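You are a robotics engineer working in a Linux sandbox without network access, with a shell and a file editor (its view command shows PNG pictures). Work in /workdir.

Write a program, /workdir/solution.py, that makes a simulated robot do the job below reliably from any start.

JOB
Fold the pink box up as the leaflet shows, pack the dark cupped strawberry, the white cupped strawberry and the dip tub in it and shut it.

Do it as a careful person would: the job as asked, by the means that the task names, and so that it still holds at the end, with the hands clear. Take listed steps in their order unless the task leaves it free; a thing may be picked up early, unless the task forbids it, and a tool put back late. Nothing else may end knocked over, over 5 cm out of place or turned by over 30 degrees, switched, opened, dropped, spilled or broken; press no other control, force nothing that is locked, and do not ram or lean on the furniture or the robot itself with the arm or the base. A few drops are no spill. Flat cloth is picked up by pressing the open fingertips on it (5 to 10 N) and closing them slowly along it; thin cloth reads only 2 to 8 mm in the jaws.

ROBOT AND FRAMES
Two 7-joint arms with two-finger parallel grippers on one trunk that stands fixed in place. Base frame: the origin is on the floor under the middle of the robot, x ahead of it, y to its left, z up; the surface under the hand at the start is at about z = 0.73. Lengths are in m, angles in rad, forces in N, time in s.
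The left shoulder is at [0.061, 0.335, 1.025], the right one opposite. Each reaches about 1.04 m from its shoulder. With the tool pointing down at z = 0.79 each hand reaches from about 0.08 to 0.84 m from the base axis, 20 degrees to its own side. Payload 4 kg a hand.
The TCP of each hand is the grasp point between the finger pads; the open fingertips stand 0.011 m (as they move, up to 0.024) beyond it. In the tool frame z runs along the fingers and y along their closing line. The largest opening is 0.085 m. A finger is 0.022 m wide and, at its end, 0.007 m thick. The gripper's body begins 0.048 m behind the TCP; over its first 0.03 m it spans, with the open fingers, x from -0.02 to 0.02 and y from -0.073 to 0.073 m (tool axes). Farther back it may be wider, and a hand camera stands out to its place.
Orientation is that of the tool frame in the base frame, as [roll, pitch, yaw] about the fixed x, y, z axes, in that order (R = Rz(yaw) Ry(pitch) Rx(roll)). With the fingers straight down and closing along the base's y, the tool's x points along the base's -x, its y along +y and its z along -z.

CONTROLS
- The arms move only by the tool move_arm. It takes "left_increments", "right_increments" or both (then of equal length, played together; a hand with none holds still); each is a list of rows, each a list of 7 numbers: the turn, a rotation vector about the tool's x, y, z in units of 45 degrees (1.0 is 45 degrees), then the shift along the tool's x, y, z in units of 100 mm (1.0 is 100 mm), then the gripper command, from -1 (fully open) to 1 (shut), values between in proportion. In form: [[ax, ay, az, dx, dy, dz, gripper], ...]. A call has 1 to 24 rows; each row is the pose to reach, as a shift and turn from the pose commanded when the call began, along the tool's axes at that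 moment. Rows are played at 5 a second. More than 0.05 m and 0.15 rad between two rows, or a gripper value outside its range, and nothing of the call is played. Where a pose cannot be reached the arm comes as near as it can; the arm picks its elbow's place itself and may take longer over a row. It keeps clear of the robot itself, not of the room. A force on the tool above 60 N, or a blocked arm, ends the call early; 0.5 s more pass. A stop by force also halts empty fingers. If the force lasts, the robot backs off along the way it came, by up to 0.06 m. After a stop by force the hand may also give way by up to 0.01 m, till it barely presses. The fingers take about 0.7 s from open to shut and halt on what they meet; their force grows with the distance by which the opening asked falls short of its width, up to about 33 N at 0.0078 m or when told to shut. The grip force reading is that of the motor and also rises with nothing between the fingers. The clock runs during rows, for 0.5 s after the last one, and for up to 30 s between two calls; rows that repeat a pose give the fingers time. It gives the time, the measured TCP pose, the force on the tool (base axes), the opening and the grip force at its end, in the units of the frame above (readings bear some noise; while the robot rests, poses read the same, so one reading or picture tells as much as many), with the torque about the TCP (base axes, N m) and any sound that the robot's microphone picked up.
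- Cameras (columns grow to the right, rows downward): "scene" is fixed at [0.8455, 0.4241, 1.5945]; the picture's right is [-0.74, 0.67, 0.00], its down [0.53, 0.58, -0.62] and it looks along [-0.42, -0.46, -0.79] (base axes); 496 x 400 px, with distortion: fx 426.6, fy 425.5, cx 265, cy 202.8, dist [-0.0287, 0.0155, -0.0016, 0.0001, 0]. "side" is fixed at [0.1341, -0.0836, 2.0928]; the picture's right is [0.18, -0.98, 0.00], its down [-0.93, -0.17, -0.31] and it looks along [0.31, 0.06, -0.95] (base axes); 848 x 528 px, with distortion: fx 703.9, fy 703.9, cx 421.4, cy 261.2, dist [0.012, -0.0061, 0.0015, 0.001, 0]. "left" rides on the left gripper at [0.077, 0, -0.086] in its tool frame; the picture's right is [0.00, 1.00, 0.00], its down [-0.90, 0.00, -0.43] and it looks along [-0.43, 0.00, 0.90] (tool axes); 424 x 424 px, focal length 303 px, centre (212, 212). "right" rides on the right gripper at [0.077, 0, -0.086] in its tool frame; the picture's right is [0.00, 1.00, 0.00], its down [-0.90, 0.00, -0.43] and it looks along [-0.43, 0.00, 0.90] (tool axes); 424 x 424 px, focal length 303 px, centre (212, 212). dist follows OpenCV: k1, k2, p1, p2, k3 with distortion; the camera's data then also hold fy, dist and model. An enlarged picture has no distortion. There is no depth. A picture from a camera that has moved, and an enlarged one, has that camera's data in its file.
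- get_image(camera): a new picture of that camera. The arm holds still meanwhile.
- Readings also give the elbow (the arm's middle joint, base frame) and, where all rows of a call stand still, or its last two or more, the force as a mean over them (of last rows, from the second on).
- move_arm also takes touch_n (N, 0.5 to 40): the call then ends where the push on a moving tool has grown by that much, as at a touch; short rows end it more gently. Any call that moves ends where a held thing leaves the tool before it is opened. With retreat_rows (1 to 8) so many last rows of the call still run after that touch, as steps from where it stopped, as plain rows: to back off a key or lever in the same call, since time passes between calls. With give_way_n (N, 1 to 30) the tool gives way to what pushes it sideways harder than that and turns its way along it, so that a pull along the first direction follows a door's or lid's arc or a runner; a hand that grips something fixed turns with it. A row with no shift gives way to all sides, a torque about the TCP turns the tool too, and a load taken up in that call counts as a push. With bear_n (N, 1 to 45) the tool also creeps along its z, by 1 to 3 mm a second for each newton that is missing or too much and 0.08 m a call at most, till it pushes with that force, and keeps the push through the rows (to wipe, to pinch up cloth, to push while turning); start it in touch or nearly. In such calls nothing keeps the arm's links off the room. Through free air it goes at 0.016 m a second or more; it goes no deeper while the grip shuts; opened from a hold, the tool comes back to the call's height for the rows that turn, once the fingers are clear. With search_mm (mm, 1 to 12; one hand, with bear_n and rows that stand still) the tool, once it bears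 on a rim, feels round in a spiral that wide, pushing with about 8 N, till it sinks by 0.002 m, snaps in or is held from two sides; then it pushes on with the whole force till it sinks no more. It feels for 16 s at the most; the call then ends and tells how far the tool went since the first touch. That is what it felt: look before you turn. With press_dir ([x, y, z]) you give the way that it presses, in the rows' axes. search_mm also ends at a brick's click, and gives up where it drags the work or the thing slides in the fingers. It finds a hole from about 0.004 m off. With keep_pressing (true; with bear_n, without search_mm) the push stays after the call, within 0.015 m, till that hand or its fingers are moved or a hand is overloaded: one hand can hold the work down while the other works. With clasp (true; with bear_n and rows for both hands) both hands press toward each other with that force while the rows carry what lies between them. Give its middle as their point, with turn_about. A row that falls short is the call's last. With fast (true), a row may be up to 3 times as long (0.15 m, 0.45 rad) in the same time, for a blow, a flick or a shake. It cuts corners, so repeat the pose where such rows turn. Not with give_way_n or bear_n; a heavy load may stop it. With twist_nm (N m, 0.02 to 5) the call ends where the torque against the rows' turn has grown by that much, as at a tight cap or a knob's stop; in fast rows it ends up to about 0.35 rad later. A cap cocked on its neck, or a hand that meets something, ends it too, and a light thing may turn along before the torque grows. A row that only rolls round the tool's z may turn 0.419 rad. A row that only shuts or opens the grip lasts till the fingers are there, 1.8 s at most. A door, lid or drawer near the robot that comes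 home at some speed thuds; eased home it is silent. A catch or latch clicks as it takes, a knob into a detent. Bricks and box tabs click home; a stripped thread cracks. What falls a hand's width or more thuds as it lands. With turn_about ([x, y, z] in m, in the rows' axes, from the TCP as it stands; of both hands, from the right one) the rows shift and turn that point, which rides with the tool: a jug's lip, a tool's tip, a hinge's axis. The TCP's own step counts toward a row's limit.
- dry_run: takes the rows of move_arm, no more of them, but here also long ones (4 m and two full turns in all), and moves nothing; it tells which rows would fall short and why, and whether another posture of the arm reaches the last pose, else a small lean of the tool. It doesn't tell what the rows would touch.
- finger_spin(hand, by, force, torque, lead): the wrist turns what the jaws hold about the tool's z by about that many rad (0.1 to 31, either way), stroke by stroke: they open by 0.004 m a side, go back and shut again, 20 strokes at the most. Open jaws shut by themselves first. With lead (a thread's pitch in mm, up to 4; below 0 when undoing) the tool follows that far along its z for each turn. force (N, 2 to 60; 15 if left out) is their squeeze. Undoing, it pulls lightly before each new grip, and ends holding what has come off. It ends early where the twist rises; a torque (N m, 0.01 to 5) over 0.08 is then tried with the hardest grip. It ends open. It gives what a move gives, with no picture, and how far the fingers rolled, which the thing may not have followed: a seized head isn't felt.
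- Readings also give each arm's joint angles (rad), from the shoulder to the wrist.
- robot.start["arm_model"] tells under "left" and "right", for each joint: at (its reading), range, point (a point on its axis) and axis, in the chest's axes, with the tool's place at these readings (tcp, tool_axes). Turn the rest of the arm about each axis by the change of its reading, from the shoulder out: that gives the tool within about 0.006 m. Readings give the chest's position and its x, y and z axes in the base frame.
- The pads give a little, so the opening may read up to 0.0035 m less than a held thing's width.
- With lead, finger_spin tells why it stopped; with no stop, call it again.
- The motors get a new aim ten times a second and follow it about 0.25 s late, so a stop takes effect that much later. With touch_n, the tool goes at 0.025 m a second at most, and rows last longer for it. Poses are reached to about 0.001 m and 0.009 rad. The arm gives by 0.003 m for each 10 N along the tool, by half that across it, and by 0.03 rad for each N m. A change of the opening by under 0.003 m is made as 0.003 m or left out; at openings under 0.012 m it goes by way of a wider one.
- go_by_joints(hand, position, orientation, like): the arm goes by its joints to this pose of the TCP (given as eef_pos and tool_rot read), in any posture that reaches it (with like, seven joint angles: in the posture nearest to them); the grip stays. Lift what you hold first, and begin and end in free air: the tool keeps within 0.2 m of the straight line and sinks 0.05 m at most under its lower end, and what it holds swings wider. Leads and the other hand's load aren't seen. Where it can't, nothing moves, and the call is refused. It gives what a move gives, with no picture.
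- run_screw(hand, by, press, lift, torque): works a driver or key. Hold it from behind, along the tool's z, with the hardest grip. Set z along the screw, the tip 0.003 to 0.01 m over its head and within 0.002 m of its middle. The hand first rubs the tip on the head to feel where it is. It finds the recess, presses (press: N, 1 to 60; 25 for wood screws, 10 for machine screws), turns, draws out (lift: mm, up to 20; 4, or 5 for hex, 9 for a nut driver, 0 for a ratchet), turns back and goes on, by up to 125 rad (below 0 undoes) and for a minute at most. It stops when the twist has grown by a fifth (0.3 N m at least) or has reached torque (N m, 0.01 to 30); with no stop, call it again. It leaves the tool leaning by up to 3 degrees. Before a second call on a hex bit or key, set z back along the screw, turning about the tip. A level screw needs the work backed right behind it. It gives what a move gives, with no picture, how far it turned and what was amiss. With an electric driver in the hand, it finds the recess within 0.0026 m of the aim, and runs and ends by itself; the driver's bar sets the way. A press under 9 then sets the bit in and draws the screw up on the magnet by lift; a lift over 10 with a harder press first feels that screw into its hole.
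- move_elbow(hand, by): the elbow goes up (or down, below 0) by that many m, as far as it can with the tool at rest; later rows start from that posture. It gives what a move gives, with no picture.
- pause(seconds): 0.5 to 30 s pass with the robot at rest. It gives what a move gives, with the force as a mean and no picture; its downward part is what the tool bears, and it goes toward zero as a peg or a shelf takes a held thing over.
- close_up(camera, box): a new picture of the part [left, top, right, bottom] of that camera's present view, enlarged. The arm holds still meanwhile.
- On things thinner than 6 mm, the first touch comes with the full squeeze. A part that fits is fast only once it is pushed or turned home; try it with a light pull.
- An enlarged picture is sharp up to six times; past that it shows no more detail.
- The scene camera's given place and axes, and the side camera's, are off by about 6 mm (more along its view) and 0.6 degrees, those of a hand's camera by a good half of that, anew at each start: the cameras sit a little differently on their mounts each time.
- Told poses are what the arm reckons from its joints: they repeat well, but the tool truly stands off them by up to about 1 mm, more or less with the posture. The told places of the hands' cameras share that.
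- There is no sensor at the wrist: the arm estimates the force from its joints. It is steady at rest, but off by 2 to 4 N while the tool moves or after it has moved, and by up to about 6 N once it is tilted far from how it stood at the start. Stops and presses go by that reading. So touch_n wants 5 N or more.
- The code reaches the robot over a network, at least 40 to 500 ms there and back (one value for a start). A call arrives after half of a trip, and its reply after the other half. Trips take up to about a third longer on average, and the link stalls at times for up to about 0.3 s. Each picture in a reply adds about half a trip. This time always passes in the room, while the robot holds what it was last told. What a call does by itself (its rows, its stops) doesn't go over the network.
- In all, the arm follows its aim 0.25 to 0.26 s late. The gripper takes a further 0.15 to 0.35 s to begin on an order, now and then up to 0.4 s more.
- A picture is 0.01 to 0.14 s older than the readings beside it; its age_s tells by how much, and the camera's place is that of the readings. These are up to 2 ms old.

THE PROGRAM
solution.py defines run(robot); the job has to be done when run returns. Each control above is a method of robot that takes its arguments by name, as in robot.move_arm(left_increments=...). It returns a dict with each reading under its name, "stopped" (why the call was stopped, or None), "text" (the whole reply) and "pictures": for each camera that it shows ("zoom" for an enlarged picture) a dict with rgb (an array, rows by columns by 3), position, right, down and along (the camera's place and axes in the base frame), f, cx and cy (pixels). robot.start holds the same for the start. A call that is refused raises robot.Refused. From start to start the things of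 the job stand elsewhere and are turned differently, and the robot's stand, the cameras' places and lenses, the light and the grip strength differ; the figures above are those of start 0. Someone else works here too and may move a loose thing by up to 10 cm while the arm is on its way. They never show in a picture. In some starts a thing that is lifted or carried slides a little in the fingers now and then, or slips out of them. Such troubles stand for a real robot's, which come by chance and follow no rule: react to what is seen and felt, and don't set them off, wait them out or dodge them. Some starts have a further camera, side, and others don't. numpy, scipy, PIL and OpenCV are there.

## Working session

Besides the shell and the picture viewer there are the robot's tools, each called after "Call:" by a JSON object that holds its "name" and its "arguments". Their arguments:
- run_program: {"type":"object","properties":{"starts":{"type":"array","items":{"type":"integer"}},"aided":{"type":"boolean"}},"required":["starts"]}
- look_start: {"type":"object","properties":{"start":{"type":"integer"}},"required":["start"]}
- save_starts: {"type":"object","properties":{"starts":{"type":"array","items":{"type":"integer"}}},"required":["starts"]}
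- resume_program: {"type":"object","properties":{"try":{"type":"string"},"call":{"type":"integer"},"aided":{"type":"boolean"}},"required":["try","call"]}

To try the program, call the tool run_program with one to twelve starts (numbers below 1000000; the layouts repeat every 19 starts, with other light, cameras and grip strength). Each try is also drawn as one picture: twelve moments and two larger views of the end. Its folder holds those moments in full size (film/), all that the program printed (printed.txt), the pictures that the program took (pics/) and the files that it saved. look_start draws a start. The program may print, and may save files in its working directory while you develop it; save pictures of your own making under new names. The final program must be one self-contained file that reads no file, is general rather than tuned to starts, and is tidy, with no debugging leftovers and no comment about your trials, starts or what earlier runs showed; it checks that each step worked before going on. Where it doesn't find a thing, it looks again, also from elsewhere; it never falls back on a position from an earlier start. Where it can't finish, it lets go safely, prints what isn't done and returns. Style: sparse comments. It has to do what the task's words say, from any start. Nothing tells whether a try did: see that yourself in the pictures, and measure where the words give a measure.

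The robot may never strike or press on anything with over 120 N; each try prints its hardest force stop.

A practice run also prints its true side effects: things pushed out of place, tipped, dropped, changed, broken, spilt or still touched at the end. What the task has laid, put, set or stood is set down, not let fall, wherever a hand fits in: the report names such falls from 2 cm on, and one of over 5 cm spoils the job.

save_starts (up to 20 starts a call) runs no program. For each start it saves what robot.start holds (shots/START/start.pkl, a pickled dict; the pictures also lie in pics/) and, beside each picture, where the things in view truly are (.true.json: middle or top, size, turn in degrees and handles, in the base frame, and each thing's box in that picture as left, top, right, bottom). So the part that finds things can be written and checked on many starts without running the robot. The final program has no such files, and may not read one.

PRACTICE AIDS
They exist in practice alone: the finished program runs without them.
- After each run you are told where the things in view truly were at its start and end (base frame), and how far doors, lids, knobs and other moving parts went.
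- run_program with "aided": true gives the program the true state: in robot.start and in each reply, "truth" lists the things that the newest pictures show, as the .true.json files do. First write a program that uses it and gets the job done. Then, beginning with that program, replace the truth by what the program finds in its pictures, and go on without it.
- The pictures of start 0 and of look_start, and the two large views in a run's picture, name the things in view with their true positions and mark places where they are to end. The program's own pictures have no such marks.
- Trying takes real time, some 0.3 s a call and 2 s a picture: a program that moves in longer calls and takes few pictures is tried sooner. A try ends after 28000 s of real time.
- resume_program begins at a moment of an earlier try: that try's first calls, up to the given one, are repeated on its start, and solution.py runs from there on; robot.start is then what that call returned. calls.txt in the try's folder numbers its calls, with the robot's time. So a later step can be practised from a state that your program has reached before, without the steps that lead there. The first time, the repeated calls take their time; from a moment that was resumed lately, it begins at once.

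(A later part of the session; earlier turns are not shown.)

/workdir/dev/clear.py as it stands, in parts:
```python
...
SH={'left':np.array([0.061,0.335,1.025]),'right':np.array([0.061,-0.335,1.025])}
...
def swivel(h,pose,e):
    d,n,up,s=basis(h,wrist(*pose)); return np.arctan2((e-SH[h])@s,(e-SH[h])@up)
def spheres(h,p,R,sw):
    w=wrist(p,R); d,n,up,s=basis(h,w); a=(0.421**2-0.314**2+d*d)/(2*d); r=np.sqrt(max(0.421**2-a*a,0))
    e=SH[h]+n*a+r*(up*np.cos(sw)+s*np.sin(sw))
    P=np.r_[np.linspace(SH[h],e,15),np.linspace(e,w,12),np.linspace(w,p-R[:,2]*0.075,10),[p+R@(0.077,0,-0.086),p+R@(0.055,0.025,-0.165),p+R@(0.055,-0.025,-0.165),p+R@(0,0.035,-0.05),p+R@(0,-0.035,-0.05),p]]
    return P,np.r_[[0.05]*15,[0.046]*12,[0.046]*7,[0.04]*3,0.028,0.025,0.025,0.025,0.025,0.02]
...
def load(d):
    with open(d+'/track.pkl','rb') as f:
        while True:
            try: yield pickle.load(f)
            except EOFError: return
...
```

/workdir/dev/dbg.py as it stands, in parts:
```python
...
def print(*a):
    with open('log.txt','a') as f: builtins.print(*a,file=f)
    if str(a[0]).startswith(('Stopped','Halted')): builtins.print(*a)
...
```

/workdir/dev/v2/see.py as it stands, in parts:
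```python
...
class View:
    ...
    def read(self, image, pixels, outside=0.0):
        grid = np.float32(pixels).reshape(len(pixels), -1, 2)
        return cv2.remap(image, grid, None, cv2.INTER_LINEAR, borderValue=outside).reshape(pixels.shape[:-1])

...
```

```bash
cd /workdir; cat > dev/clear2.py <<'EOF'
exec(open('/workdir/dev/clear.py').read().split("if __name__")[0])
for d in sorted(glob.glob('/workdir/runs/'+sys.argv[1]+'*')):
    print(d[-14:])
    for t,names,pend,after in load(d):
        if not names[0].startswith(sys.argv[2]): continue
        n=max(len(pend[h]) for h in SH if h in pend)
        sw={h:(swivel(h,*pend['before'][h]),swivel(h,*after[h])) for h in SH}; out=[]
        for i in range(n):
            S=[spheres(h,*(pend[h][i][:2] if h in pend and i<n-1 else after[h][0]),sw[h][0]+(sw[h][1]-sw[h][0])*(i+1)/n) for h in SH]
            D=np.linalg.norm(S[0][0][:,None]-S[1][0],axis=2)-S[0][1][:,None]-S[1][1]; out.append(round(D.min()*1000))
        if min(out)<60: print('  ',round(t),{h[0]:np.degrees(sw[h]).round().astype(int).tolist() for h in SH},out[-16:])
EOF
python3 dev/clear2.py 084 tuck_wings; python3 dev/clear2.py 084 fold_flap
```

```text
/084_start2851
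   581 {'l': [11, -49], 'r': [-10, -18]} [168, 135, 102, 64, 23, -17, -21, -26, -30, -21, -13, -6, -2]
   584 {'l': [-49, -48], 'r': [-18, -18]} [3, 8, 12, 16, 20, 25, 29, 33, 38, 43, 42]
   587 {'l': [-48, -48], 'r': [-18, -15]} [46, 49, 52, 55, 59, 62, 66, 69, 74, 78, 83, 87, 89, 90, 89, 91]
/084_start3802
   728 {'l': [7, -13], 'r': [-9, -27]} [195, 159, 118, 75, 33, -10, -9, -10, -10, -9, -7, -5, -2]
   732 {'l': [-13, -12], 'r': [-27, -27]} [-1, 0, 2, 4, 6, 9, 12, 16, 19, 22, 20]
   735 {'l': [-12, -13], 'r': [-27, -21]} [26, 31, 36, 40, 45, 49, 54, 60, 66, 71, 77, 82, 88, 89, 91]
/084_start9508
   650 {'l': [34, 8], 'r': [7, 10]} [144, 107, 71, 36, 0, -36, -25, -15, -5, -6, -6, -5, 0]
   653 {'l': [8, 7], 'r': [10, 11]} [-1, -1, 0, 1, 3, 5, 8, 11, 14, 18, 18]
   657 {'l': [7, 7], 'r': [11, 8]} [21, 23, 27, 30, 33, 37, 41, 45, 49, 54, 58, 63, 67, 71, 75]
/084_start9510
   723 {'l': [12, 2], 'r': [10, 16]} [190, 150, 110, 66, 22, -21, -19, -17, -13, -15, -16, -17, -15]
   726 {'l': [2, 2], 'r': [16, 16]} [-14, -13, -11, -10, -8, -5, -2, 1, 4, 8, 7]
   730 {'l': [2, 1], 'r': [16, 12]} [12, 16, 20, 24, 28, 32, 37, 42, 47, 53, 58, 64, 69, 73, 78]
/084_start9511
   651 {'l': [16, -21], 'r': [18, 19]} [163, 126, 91, 51, 10, -23, -26, -29, -35, -30, -25, -20, -15]
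   654 {'l': [-21, -19], 'r': [19, 20]} [-14, -12, -9, -6, -2, 2, 6, 10, 14, 18, 15]
   658 {'l': [-19, -21], 'r': [20, 16]} [21, 24, 27, 31, 34, 38, 42, 47, 51, 56, 61, 66, 71, 75, 79]
/084_start9515
   651 {'l': [16, -6], 'r': [-11, -14]} [179, 142, 105, 63, 22, -20, -17, -13, -10, -9, -8, -7, -3]
   654 {'l': [-6, -6], 'r': [-14, -13]} [-2, -1, 0, 2, 4, 7, 10, 13, 17, 20, 20]
   658 {'l': [-6, -7], 'r': [-13, -10]} [24, 28, 32, 36, 40, 44, 49, 54, 59, 65, 70, 75, 80, 85, 90]
/084_start2851
   432 {'l': [-5, 23], 'r': [17, 17]} [257, 250, 243, 236, 229, 222, 216, 202, 176, 148, 147, 119, 93, 66, 42, 20]
   439 {'l': [23, 7], 'r': [17, 17]} [22, 41, 61, 82, 103, 124, 146, 168, 190, 202]
/084_start3802
   560 {'l': [-19, 20], 'r': [34, 34]} [256, 249, 242, 235, 228, 222, 216, 201, 175, 148, 148, 122, 96, 74, 53, 32]
   567 {'l': [20, 7], 'r': [34, 34]} [33, 50, 67, 85, 104, 125, 145, 165, 183, 201]
/084_start9508
   487 {'l': [10, 55], 'r': [18, 18]} [255, 248, 241, 234, 227, 220, 206, 179, 151, 124, 121, 92, 65, 39, 14, -8]
   495 {'l': [55, 37], 'r': [18, 18]} [-6, 13, 34, 55, 78, 101, 122, 145, 167, 189]
/084_start9510
   544 {'l': [-11, 29], 'r': [13, 13]} [256, 249, 242, 235, 228, 221, 215, 201, 177, 149, 149, 122, 96, 70, 46, 25]
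   552 {'l': [29, 14], 'r': [13, 13]} [25, 44, 64, 84, 105, 126, 147, 169, 191, 202]
/084_start9511
   511 {'l': [-10, 30], 'r': [15, 15]} [259, 252, 244, 237, 230, 223, 217, 204, 178, 149, 148, 119, 91, 64, 38, 13]
   518 {'l': [30, 13], 'r': [15, 15]} [17, 37, 58, 80, 102, 124, 147, 169, 192, 203]
/084_start9515
   464 {'l': [-8, 34], 'r': [20, 20]} [257, 250, 243, 236, 229, 222, 216, 202, 177, 150, 148, 119, 92, 65, 38, 16]
   471 {'l': [34, 17], 'r': [20, 20]} [17, 37, 59, 80, 102, 124, 146, 169, 191, 203]
```

```bash
cd /workdir && ls && ls dev && wc -l dev/*.py
```

```text
__pycache__
dev
pics
runs
shots
solution.py
start0
view
b.sh
chk_moved.py
clear.py
clear2.py
core.py
dbg.py
ed.py
fold.py
item.py
items_data.py
job.py
lg.sh
lib0.py
lump2.py
lump_data.py
mont.py
off.py
old
plan.py
see.py
sv.py
tr.py
v1
v2
vis.py
x.py
x2.py
x_full_aided.py
x_order.py
x_shut.py
xlib.py
   18 dev/chk_moved.py
   32 dev/clear.py
   11 dev/clear2.py
  193 dev/core.py
   82 dev/dbg.py
    2 dev/ed.py
  352 dev/fold.py
   84 dev/item.py
   16 dev/items_data.py
  308 dev/job.py
   87 dev/lib0.py
   18 dev/lump2.py
   27 dev/lump_data.py
   13 dev/mont.py
   19 dev/off.py
   39 dev/plan.py
  166 dev/see.py
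    9 dev/sv.py
    5 dev/tr.py
   15 dev/vis.py
   25 dev/x.py
   14 dev/x2.py
   66 dev/x_full_aided.py
   91 dev/x_order.py
   20 dev/x_shut.py
   23 dev/xlib.py
 1735 total
```

```bash
cd /workdir && cat dev/core.py
```

```text
import re
from contextlib import suppress

import cv2
import numpy as np
from scipy.optimize import least_squares
from scipy.spatial.transform import Rotation

TABLE = 0.730
HANDS = ('left', 'right')
SHOULDER = {'left': np.array([0.061, 0.335, 1.025]), 'right': np.array([0.061, -0.335, 1.025])}
DOWN = np.diag([-1.0, 1.0, -1.0])


class Halt(Exception):
    """A move did not go as meant; the step can be tried again."""


class Stuck(Exception):
    """The job cannot go on."""


def vec(*a):
    return np.array(a, float)


def turn(x=0.0, y=0.0, z=0.0):
    return Rotation.from_rotvec([x, y, z], degrees=True).as_matrix()


def sind(a):
    return np.sin(np.radians(a))


def cosd(a):
    return np.cos(np.radians(a))


def reach(w):
    """How far the fingertips stand beyond the TCP at opening w (mm)."""
    return np.sqrt(57.15 ** 2 - (w / 2 - 5.3) ** 2) - 32.9


def bearing(d):
    return np.degrees(np.arctan2(d[1], d[0]))


def heading(R, near):
    """Where the hand's camera stands about the upright, as the angle that lies nearest to near."""
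    return (bearing((R[0, 0] - R[1, 1], R[1, 0] + R[0, 1])) - near + 180) % 360 - 180 + near


class Frame:
    """A place on the table; local coordinates are in mm, angles in degrees."""

    def __init__(self, x, y, yaw):
        self.x, self.y, self.yaw = x, y, yaw
        self.o, self.R = vec(x, y, TABLE), turn(z=yaw)

    def world(self, p):
        return self.o + np.asarray(p, float) @ self.R.T / 1000

    def local(self, p):
        return (np.asarray(p, float) - self.o) @ self.R * 1000

    def pose(self, tip, head, lean=(0, 0), w=0.0, off=(0, 0)):
        """Tool pose with its camera toward head and its body leaning along lean. The point
        that lies off from the middle of the fingertips (local axes, upright) comes to tip."""
        tilt = self.R @ turn(-lean[1], lean[0])
        p = self.world(tip) - tilt @ vec(off[0], off[1], -reach(w)) / 1000
        return p, tilt @ turn(z=head - 180) @ DOWN, w


def apart(a, b):
    return np.linalg.norm(a.o - b.o) * 1000


def in_reach(h, pose):
    """The pose, leaned about its fingertips to or from the shoulder as far as the arm's reach asks."""
    p, R, w = pose
    tip = p + R[:, 2] * reach(w) / 1000
    for _ in range(25):
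        arm = p - R[:, 2] * 0.31 - SHOULDER[h]
        if 0.275 < np.linalg.norm(arm) < 0.705:
            break
        R = turn(*vec(arm[1], -arm[0], 0) / np.hypot(*arm[:2]) * np.sign(np.linalg.norm(arm) - 0.5)) @ R
        p = tip - R[:, 2] * reach(w) / 1000
    return p, R, w


class Arms:
    def __init__(self, robot):
        self.robot, self.last, self.pressing = robot, robot.start, {}
        self.aim = {h: (*self.pose(h), self.opening(h)) for h in HANDS}

    def pose(self, h):
        return (np.array(self.last[h + '_eef_pos']),
                Rotation.from_euler('xyz', self.last[h + '_tool_rot']).as_matrix())

    def opening(self, h):
        return self.last[h + '_opening'] * 1000

    def force(self, h):
        return np.array(self.last[h + '_contact_force'])

    def rows(self, h, way, step, spin):
        p, R, w = self.aim[h]
        out = []
        for p1, R1, w1 in way:
            rv = Rotation.from_matrix(R.T @ R1).as_rotvec()
            n = int(np.ceil(max(np.linalg.norm(p1 - p) * 1000 / step, np.linalg.norm(rv) / spin, 1) - 1e-6))
            out += [(p + (p1 - p) * t, R @ Rotation.from_rotvec(rv * t).as_matrix(), w + (w1 - w) * t)
                    for t in np.arange(1, n + 1) / n]
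            p, R, w = p1, R1, w1
        return out

    def increments(self, h, way):
        p0, R0, _ = self.aim[h]
        return [np.r_[Rotation.from_matrix(R0.T @ R).as_rotvec(degrees=True) / 45, R0.T @ (p - p0) * 10,
                      np.clip(1 - 2 * w / 85, -1, 1)].tolist() for p, R, w in way]

    def move(self, step=30, spin=0.145, carrying=False, **args):
        """Takes each named hand through its list of poses. True if touch_n ended the move."""
        ways = {h: self.rows(h, args.pop(h), step, spin) for h in HANDS if h in args}
        done, n = 0, max(map(len, ways.values()))
        while done < n:
            part = {h: (way + way[-1:] * n)[done:min(done + 24, n)] for h, way in ways.items()}
            self.last = self.robot.move_arm(**{h + '_increments': self.increments(h, way) for h, way in part.items()}, **args)
            self.note()
            why = self.last['stopped'] or ''.join(re.findall(r'out of reach.*', self.last['text'])[:1])
            if not why:
                self.aim.update({h: way[-1] for h, way in part.items()})
                done += 24
                continue
            row = int((re.findall(r'row (\d+)', why) or [1])[0])
            wanted = {**self.aim, **{h: way[min(row, len(way)) - 1] for h, way in part.items()}}
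            touched = 'as much as was asked' in why
            # A stop makes the measured poses the commanded ones, which takes the press off a holding hand.
            eased = [h for h in self.pressing if h not in ways and self.force(h)[2] < 20]
            for h in HANDS:
                p, R = self.pose(h)
                if touched and h in ways:
                    line = wanted[h][0] - self.aim[h][0]
                    p, R = self.aim[h][0] + line * (line @ (p - self.aim[h][0])) / (line @ line + 1e-12), wanted[h][1]
                if h in ways or h in eased or h not in self.pressing:
                    self.aim[h] = p, R, wanted[h][2]
            if eased:
                self.move(step=10, **{h: [wanted[h]] * 2 for h in eased})
            if touched:
                return True
            miss = max(np.linalg.norm(self.aim[h][0] - wanted[h][0]) for h in ways)
            if not ('left the tool' in why and not carrying or 'out of reach' in why and miss < 0.004):
                raise Halt(why)
            rest = {h: way[done + row:] for h, way in ways.items() if way[done + row:]}
            return bool(rest) and self.move(step, spin, carrying, **rest, **args)
        return False

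    def wait(self, seconds):
        self.last = self.robot.pause(seconds=seconds)

    def note(self):
        pass

    def tip(self, h, frame):
        p, R = self.pose(h)
        return frame.local(p + R[:, 2] * reach(self.opening(h)) / 1000)

    def wrist(self, pose):
        return pose[0] - pose[1][:, 2] * 0.31

    def route(self, h, goal, height):
        """Poses that lead up to a height, across (turning the way the wrist allows) and down to goal."""
        p0, R0, w0 = self.aim[h]
        p1, R1, w1 = goal
        roll = np.degrees(self.last[h + '_joint angles'][6]) * (1 if h == 'right' else -1)
        h0 = heading(R0, bearing(self.wrist(self.aim[h]) - self.last[h + '_elbow']) + roll)
        h1 = heading(R1, bearing(self.wrist(goal) - SHOULDER[h]))
        tilt0, tilt1 = (Rotation.from_matrix(R @ DOWN.T @ turn(z=180 - a)).as_rotvec() for R, a in ((R0, h0), (R1, h1)))
        a, b = (vec(p[0], p[1], max(p[2], TABLE + height / 1000)) for p in (p0, p1))
        n = int(max(abs(h1 - h0) / 8, np.linalg.norm(b - a) / 0.045, np.linalg.norm(tilt1 - tilt0) / 0.1)) + 1
        way = [(a, R0, w0)] if a[2] > p0[2] + 0.002 else []
        for t in np.arange(1, n + 1) / n:
            R = Rotation.from_rotvec(tilt0 + (tilt1 - tilt0) * t).as_matrix() @ turn(z=h0 + (h1 - h0) * t - 180) @ DOWN
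            way.append((a + (b - a) * t, R, w1))
        return [in_reach(h, pose) for pose in way + [goal, goal]]

    def go(self, height=110, carrying=False, **goals):
        self.move(step=48, carrying=carrying, **{h: self.route(h, goal, height) for h, goal in goals.items()})

    def lower(self, h, pose, **args):
        """Goes to a pose where nothing should be in the way, feeling for it."""
        if self.move(touch_n=14, **{h: [pose]}, **args):
            raise Halt('something is in the way')
```

```bash
cd /workdir && cat dev/fold.py
```

```text
def hold(arms, box, h, at, head, lean):
    """Presses the shut fingertips on the card with up to 38 N and no sideways push."""
    tip = vec(*at, 3 + 9 * sind(np.hypot(*lean)))

    def pose(shift):
        return box.pose(tip + shift, head, lean)

    arms.go(**{h: pose((0, 0, 58))})
    arms.lower(h, pose((0, 0, 4)))
    arms.pressing[h] = pose((0, 0, 0))
    back = box.local(SHOULDER[h])[:2] - at
    shift = vec(*back / np.linalg.norm(back) * 3, -15)
    for _ in range(2):
        arms.move(step=6, **{h: [pose(shift)] * 3})
        force = box.R.T @ arms.force(h)
        if force[2] < 8:
            raise Halt('nothing under the holding hand')
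        shift[:2] += np.clip(force[:2] * 0.5, -4, 4)
        shift *= min(38 / force[2], 34 / np.linalg.norm(shift))
    arms.move(step=6, **{h: [pose(shift)] * 2})


def let_go(arms):
    for h in list(arms.pressing):
        p, R, w = arms.pressing.pop(h)
        arms.move(step=8, **{h: [(p, R, w), (p, R, w), (p + (0, 0, 0.012), R, w)]})


def slide(arms, box, goal):
    """Both hands press lightly on the card and take it along to goal."""
    def at(t, z):
        frame = Frame(*(box.o + (goal.o - box.o) * t)[:2], box.yaw + (goal.yaw - box.yaw) * t)
        return {'left': in_reach('left', frame.pose((15, 190, z), 90, (0, 12))),
                'right': in_reach('right', frame.pose((0, -15, z), 270, (0, -12)))}

    def move(poses, step):
        arms.move(step=step, **{h: [p[h] for p in poses] for h in HANDS})
        print('   slide', *[x for h in HANDS for x in (box.R.T @ arms.force(h), arms.tip(h, box))])

    arms.go(**at(0, 58))
    move([at(0, 12), at(0, 4), at(0, -1), at(0, -1)], 12)
    move([at(t, -1) for t in np.linspace(0, 1, 16)], 8)
    move([at(1, 4), at(1, 12), at(1, 58)], 15)


def raise_side(arms, box, h, su, push, wary):
    """Lifts a flat side by friction on its edge (with push), takes it anew from below and bends it far over."""
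    length, low, depth = 49.3, -1.3, 11

    def pad(r, z, w=45.0):
        return box.pose((su * (91.5 + r), 35, z), 90, (su * 4.5, 0), w, (su * w / 2, 0))

    arms.go(**{h: pad(length + 5, 58, 75)})
    if push:
        arms.lower(h, pad(length + 5, 8, 75))
        # Where the table ends just beyond the card, the finger has to come in above its edge.
        for z in (low, 1)[wary:]:
            way = [pad(length + 4, z + 0.6, 75), pad(length + 1, z, 75), pad(length - 1, z, 75)]
            arms.move(step=4, **{h: way + [pad(length - 4, low, 75)] * 2})
            edge = su * arms.tip(h, box)[0] - 91.5 + 37.5
            print('   edge', round(edge, 1), box.R.T @ arms.force(h), arms.tip(h, box))
            if edge < length + 1.2:
                break
        way = [pad(edge - push / 2, low, 75), pad(edge - push, low, 75)]
        for a in range(0, 56, 6):
            r = edge - push * np.interp(a, (20, 50), (1, 0.5))
            way.append(pad(r * cosd(a), low + r * sind(a), 75))
        arms.move(**{h: way})
        print('   lifted', box.R.T @ arms.force(h), arms.tip(h, box))
        arms.move(step=12, **{h: [pad(length * cosd(30) + 2, length * sind(50), 70), pad(length + 3, length * sind(35), 55)]})
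    way = [pad(length + 3, 2, 55), pad(length, 2, 55)]
    for a in range(26, 91, 8):
        overlap, w = np.interp(a, (26, 66), (20, depth)), np.interp(a, (55, 90), (55, 45))
        way.append(pad(length * cosd(a) + 1.5 * sind(a), max(2, length * sind(a) + 1.5 - overlap), w))
    r = length - depth
    over = [pad(r * cosd(a) + 1.5 * sind(a), r * sind(a) + 1.5 - 1.5 * cosd(a)) for a in np.linspace(90, 171, 9)[1:]]
    arms.move(step=12, **{h: way + over})
    # The ears meet the base and resist, so the arm gives; this makes up for it.
    for _ in range(2):
        print('   miss', box.R.T @ arms.force(h), arms.tip(h, box))
        miss = np.clip(pad(-39, 15)[0] - arms.pose(h)[0], -0.006, 0.006)
        arms.move(step=4, **{h: [(arms.aim[h][0] + miss, *over[-1][1:])] * 2})
    arms.wait(4)
    print('   bent', box.R.T @ arms.force(h), arms.tip(h, box))
    arms.move(**{h: over[-2::-2] + [pad(10, r + 2), pad(14, length + 12)]})


def turn_ear(arms, box, h, su, sv, head, start):
    """Sweeps the shut fingers round an ear's upright hinge."""
    def at(a, z=10):
        along, normal = vec(-su * sind(a), sv * cosd(a)), vec(su * cosd(a), sv * sind(a))
        half = 7 * abs(normal[0]) + 11 * abs(normal[1])
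        tip = vec(su * 92.5, sv * 73.2) + along * 40 + normal * (half + 1.5)
        return in_reach(h, box.pose((*tip, z), head, normal * np.interp(a, (70, 110), (0, 12))))

    arms.go(**{h: at(start, 60)})
    arms.lower(h, at(start))
    arms.move(step=16, **{h: [at(a) for a in np.linspace(start + 20, 158, 18)]})
    arms.wait(3)
    arms.move(step=16, **{h: [at(a) for a in np.linspace(158, 75, 5)[1:]] + [at(75, 62)]})


def nudge_side(arms, box, h, su, deep):
    def at(u, z):
        return in_reach(h, box.pose((su * u, -50, z), 270))

    arms.go(70, **{h: at(116, 60)})
    arms.move(step=10, **{h: [at(116, 34), at(101, 34)] + [at(96 - deep, 34)] * 3 + [at(110, 36), at(112, 62)]})


def raise_front(arms, box, h, push):
    """Lifts the front panel by friction on its far edge, in three strokes as its creases give."""
    out, length, low = vec(0, -1), 103.5, -1.3

    def pad(r, z, tilt, w=82.0):
        return box.pose((0, -76.5 - r, z + 7 * sind(tilt) - 0.6), 360, out * tilt, w, out * w / 2)

    def arc(top, overlap, tilt):
        way = [pad(edge + 4, low + 0.6, tilt), pad(edge + 1, low, tilt), pad(edge - push, low, tilt)]
        for a in np.r_[0:15:2, 15:top + 1:4]:
            r = edge - push * np.interp(a, (40, 85), (1, 0))
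            way.append(pad(r * cosd(a), low + max(0, r * sind(a) - overlap), tilt, np.interp(a, (50, 85), (82, 45))))
        return way

    arms.go(**{h: pad(length + 4, 50, 3.5)})
    arms.lower(h, pad(length + 4, 6, 3.5))
    arms.move(step=5, **{h: [pad(length + 3, low + 0.6, 3.5), pad(length + 1, low, 3.5)] + [pad(length - 5, low, 3.5)] * 2})
    edge = -76.5 - arms.tip(h, box)[1] + 41
    print('   edge', round(edge, 1), box.R.T @ arms.force(h), arms.tip(h, box))
    arms.move(step=8, **{h: arc(35, 0, 3.5)[2:] + [pad(edge + 4, 45, 6), pad(edge + 4, 12, 6)]})
    arms.move(step=8, **{h: arc(47, 1, 6)})
    arms.move(step=16, **{h: [pad(edge * cosd(35) + 6, 66, 8), pad(edge + 4, 35, 8), pad(edge + 4, 10, 8)]})
    arms.move(step=10, **{h: arc(91, 10, 8)})
    arms.wait(2)
    arms.move(step=16, **{h: [pad(r, z, 8, 45) for r, z in ((30, 92), (60, 88), (90, 88))]})


def roll_front(arms, box, h):
    """Pushes the front panel up and over the ears, and pinches its two walls together."""
    def inner(v, z, w=0.0):
        return box.pose((0, v, z), 360, w=w, off=(0, w / 2))

    def outer(w, z=3.5):
        return box.pose((0, -78, z), 360, w=w, off=(0, -w / 2))

    arms.go(**{h: inner(-179, 90)})
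    way = [inner(-179, 52)] + [inner(-85 - 103.5 * cosd(a), max(52, 103.5 * sind(a) - 19)) for a in range(35, 91, 5)]
    way += [inner(-85 + 45 * sind(a), 56 + 29 * cosd(a)) for a in range(10, 91, 10)]
    arms.move(step=16, **{h: way})
    arms.move(step=3, **{h: [inner(-40, 56, 48)]})
    arms.move(step=4, **{h: [inner(-41, 42, 48), inner(-43, 32, 44), inner(-45, 24, 40), inner(-47, 13, 38), inner(-48, 3.5, 36)]})
    print('   down', box.R.T @ arms.force(h), arms.tip(h, box))
    arms.move(step=1.5, **{h: [outer(28), outer(18), outer(8)]})
    for w in (0, 8, 20):
        arms.move(**{h: [(*outer(9)[:2], w)]})
        print('   pinch', box.R.T @ arms.force(h), arms.tip(h, box), round(arms.opening(h), 1))
    arms.move(step=10, **{h: [(*outer(9, 70)[:2], 20)]})


def press_rim(arms, box, h):
    """Presses the tabs into their slots. True if they click, or if the rim stands as low as they let it."""
    arms.go(70, **{h: box.pose((0, -72, 62), 360)})
    arms.move(step=4, **{h: [box.pose((0, -72, 38), 360)]})
    home = 'click' in arms.last['text'] or 48 < arms.tip(h, box)[2] < 52
    print('   rim', box.R.T @ arms.force(h), arms.tip(h, box))
    arms.move(step=8, **{h: [box.pose((0, -72, 70), 360)]})
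    return home


def on_lid(wall, lid, s, d=0.0):
    """(v, z) of the point s along the lid from its crease and d below its middle plane."""
    slope = wall + lid
    return vec(76.5 + 49.3 * cosd(wall) + s * cosd(slope) - d * sind(slope),
               1.5 + 49.3 * sind(wall) + s * sind(slope) + d * cosd(slope))


def on_flap(box, u, wall, lid, flap, r, w=0.0):
    """Tool pose in the plane of the flap, with the fingertips r from its crease."""
    return box.pose((u, *on_lid(wall, lid, 143.2 + r * cosd(flap), r * sind(flap))), 360, (0, 90 - wall - lid - flap), w)


def pinch(arms, h, pose):
    arms.move(step=12, **{h: [pose] * 2})
    arms.move(**{h: [(*pose[:2], 0)] * 3})
    print('   pinched', round(arms.opening(h), 1), arms.force(h))
    if not 1 < arms.opening(h) < 6:
        raise Halt('the card is not between the fingers')


def scoop_lid(arms, box, h, push):
    """Lifts the flat lid by friction on its edge till a gap stays under it, and slips a finger into that."""
    length, low = 232.5, -1.3

    def pad(r, a=0.0, z=low, lean=4.5, w=75.0):
        return box.pose((25, 76.5 + r * cosd(a), z + r * sind(a)), 360, (0, lean), w, (0, w / 2))

    arms.go(**{h: pad(length + 5, 0, 50)})
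    arms.lower(h, pad(length + 5, 0, 6))
    arms.move(step=5, **{h: [pad(length + 4, 0, low + 0.6), pad(length + 1)] + [pad(length - 4)] * 2})
    edge = arms.tip(h, box)[1] - 76.5 + 37.5
    print('   edge', round(edge, 1), box.R.T @ arms.force(h), arms.tip(h, box))
    arms.move(step=10, **{h: [pad(edge - push - max(0, a - 16) / 6, a) for a in np.r_[0:4, 4:33:2]]})
    arms.move(step=14, **{h: [pad(edge - push + 14 - a / 2, a) for a in range(28, 7, -4)] + [pad(edge + 10, 0, 16, 45, 60)]})
    arms.move(step=6, **{h: [pad(edge + 6, 0, 6, 45, 60)] * 2 + [pad(edge - 10, 0, 6, 45, 60)]})
    arms.move(step=10, **{h: [pad(edge - 10 - 12 * t * t, 22 * t, 6 - 7 * t, 45 + 17 * t, 60 - 20 * t) for t in np.linspace(0, 1, 14)]})


def raise_lid(arms, box, h, wall, lid, push):
    """Takes the lid by its flap and stands the back wall up; merely pushed, the lid's own crease would give instead."""
    def at(angles, r=18, w=0.0):
        return on_flap(box, 25, *angles, 0, r, w)

    start, up, rest = (wall, lid), (86, 20), (38, 12)
    if wall + lid < 22:
        scoop_lid(arms, box, h, push)
        start = (11, 19)
    else:
        arms.go(270, **{h: at(start, 65, 40)})
    pinch(arms, h, at(start, 18, 30))
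    arms.move(step=16, carrying=True, **{h: [at(a) for a in np.linspace(start, up, 20)]})
    arms.wait(4)
    arms.move(step=16, carrying=True, **{h: [at(a) for a in np.linspace(up, rest, 12)]})
    arms.move(**{h: [at(rest, 18, 30)]})
    arms.move(step=15, **{h: [at(rest, 65, 30)]})


def fold_wing(arms, box, h, su, wall, lid, wing):
    """Pinches a wing from the top of the raised lid and turns it about its crease."""
    def at(a, s=106, w=0.0):
        return box.pose((su * 87, *on_lid(wall, lid, s)), 360 - su * a, (0, 90 - wall - lid), w, vec(-su * cosd(a), sind(a)) * 27)

    arms.go(240, **{h: at(wing, 200, 44)})
    pinch(arms, h, at(wing, 106, 44))
    arms.move(carrying=True, **{h: [at(a) for a in np.r_[np.linspace(wing, 100, 16), np.linspace(100, 49, 8)]]})
    arms.move(**{h: [at(49, 106, 20)]})
    arms.move(step=15, **{h: [at(49, 200, 20)]})


def fold_flap(arms, box, h, wall, lid, flap):
    """Pinches the flap and folds it over; the lid swings back meanwhile, which keeps the hand above the box."""
    def at(angles, r=16, w=0.0):
        return on_flap(box, 60, *angles, r, w)

    start, low, bent, rest = (wall, lid, flap), (4, 10, 115), (4, 10, 142), (18, 16, 85)
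    arms.go(240, **{h: at(start, 65, 44)})
    pinch(arms, h, at(start, 16, 44))
    arms.move(step=16, carrying=True, **{h: [at(a) for a in np.r_[np.linspace(start, low, 18), np.linspace(low, bent, 6)]]})
    arms.wait(4)
    arms.move(step=16, carrying=True, **{h: [at(a) for a in np.linspace(bent, rest, 10)]})
    arms.move(**{h: [at(rest, 16, 20)]})
    arms.move(step=15, **{h: [at(rest, 60, 20)]})


def push_lid(arms, box, h):
    """Pushes the lid up from behind till the back wall stands."""
    def behind(wall, lid, lean):
        m = min(lean, 90 - wall - lid)
        return box.pose((0, *(on_lid(wall, lid, 143.2, -1.5) - 22 * vec(sind(m), cosd(m)))), 90, (0, lean), off=(0, -11))

    arms.go(230, **{h: box.pose((0, 300, 55), 90, (0, 30), off=(0, -11))})
    arms.move(step=14, **{h: [behind(a, 16, np.interp(a, (10, 50, 90), (35, 20, 10))) for a in range(10, 91, 4)]})
    arms.move(step=12, **{h: [behind(90, a, 10) for a in range(20, 37, 4)]})
    arms.wait(4)
    way = [behind(90 - a, 36 - a / 2, 10) for a in range(8, 49, 8)]
    arms.move(step=20, **{h: way + [box.pose((0, 250, 200), 90, (0, 10))] * 2})


def at_thing(frame, z, width, spare=-6):
    return (*in_reach('right', frame.pose((0, 0, z), 0, w=width))[:2], width + spare)


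def grasp(arms, thing, width, z):
    arms.move(right=[at_thing(thing, 60, width, 16)] * 2)
    arms.lower('right', at_thing(thing, z, width, 16))
    arms.move(right=[at_thing(thing, z, width)])
    if abs(arms.opening('right') - width) > 4:
        raise Halt('the grip does not fit')


def set_down(arms, width, z):
    """Lowers what the hand still holds till it stands, and lets go."""
    p, R, w = arms.aim['right']
    if arms.opening('right') > width - 4:
        arms.move(touch_n=6, carrying=True, right=[(vec(*p[:2], TABLE + (z - 2 + reach(width)) / 1000), R, w)])
    print('   set', arms.tip('right', ROOM), arms.opening('right'), arms.force('right'))
    p, R, _ = arms.aim['right']
    arms.move(right=[(p, R, width + 12)])
    arms.move(step=15, right=[(p + (0, 0, 0.07), R, width + 12)])


def tuck_wings(arms, box, wall, lid):
    """Each hand folds a wing in with its front finger and pushes the lid on with its rear one."""
    def at(wall, lid, u, w, ahead=0.0, deepest=24.0):
        poses = {}
        for h, su in (('left', 1), ('right', -1)):
            lean = (su * 14, su * 4)
            across = vec(-su * sind(20), cosd(20), 0)
            rear = turn(-lean[1], lean[0]) @ across * w
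            d = min(deepest, rear[1] * sind(wall + lid) - rear[2] * cosd(wall + lid) - 1.5)
            v, z = on_lid(wall, lid, 102, d)
            corner = -across[:2] * w / 2 - vec(su * cosd(20), sind(20)) * 11
            poses[h] = box.pose((su * u, v - ahead, z), 360 + su * 20, lean, w, corner)
            if u > 95:
                poses[h] = in_reach(h, poses[h])
        return poses

    def move(poses, step):
        arms.move(step=step, **{h: [p[h] for p in poses] for h in HANDS})
        print('   tuck', *[x for h in HANDS for x in (box.R.T @ arms.force(h), arms.tip(h, box))])
        return sum(arms.force(h)[2] for h in HANDS)

    arms.go(250, **at(wall, lid, 128, 80, 0, 18))
    move([at(wall, lid, 81, 80, 0, 18)] * 2, 5)
    free = move([at(a, np.interp(a, (45, 60, 80), (19, 21, 30)), np.interp(a, (60, 80), (81, 79.5)), np.interp(a, (45, 60, 75), (70, 46, 31)))
                 for a in range(50, 81, 5) if a > wall or a == 80], 12)
    # A wing that meets the top of a side wall pushes the hands up.
    lid = 42
    if move([at(83, 34, 79.5, 31, 1), at(86, 38, 79.5, 31, 3), at(88, 42, 79.5, 31, 4), at(90, 46, 80, 31, 6), at(90, 49, 81, 31, 7)], 6) < free + 14:
        move([at(90, 52, 84, 31, 8), at(90, 56, 87, 31, 9)] + [at(90, 60, 91, 31, 9)] * 2, 6)
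        lid = 54
    move([at(90, lid, 100, 44, 9, 12), at(90, lid, 130, 44, 9, 12)], 6)


def shut_lid(arms, box, lid):
    """The left hand lowers the lid while the right bends the flap in behind the front wall. True if it goes home."""
    def top(lid, deep=0.0):
        return box.pose((0, *on_lid(90, lid, 105, deep - 1.5 - 22 * max(0, sind(lid - 70)))), 90, (0, 20), off=(0, -11))

    def front(lid, flap, gap=1.5):
        s, d = (turn(z=flap) @ (np.interp(lid, (74, 80), (26, 14)), -gap, 0))[:2]
        return box.pose((0, *on_lid(90, lid, 143.2 + s, d)), 270, (0, -25), off=(0, 11))

    lid = np.clip(lid, 68, 76)
    way = np.r_[np.linspace(lid, 80, 7), 80]
    arms.go(190, left=top(50), right=front(lid, 55, 30))
    arms.move(step=5, left=[top(a) for a in (55, 60, 64, lid, lid)])
    arms.move(step=7, right=[front(lid, a) for a in (55, 70, 85, 100, 108, 108)])
    arms.move(step=8, left=[top(a) for a in way], right=[front(a, np.interp(a, (74, 80), (108, 102))) for a in way])
    print('   guided', *[x for h in HANDS for x in (box.R.T @ arms.force(h), arms.tip(h, box))])
    arms.move(step=8, right=[front(80, 102, 40)])
    home = arms.force('left')[2] < 16
    if home:
        arms.move(step=5, left=[top(a) for a in (83, 86, 90, 90)])
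        arms.move(step=3, left=[top(90, 3)] * 3)
        home = arms.tip('left', box)[2] < 57
    print('   shut', box.R.T @ arms.force('left'), arms.tip('left', box))
    p, R, w = arms.aim['left']
    arms.move(step=5, left=[(p + (0, 0, 0.015), R, w)])
    arms.move(step=15, left=[top(90, -100)])
    return home
```

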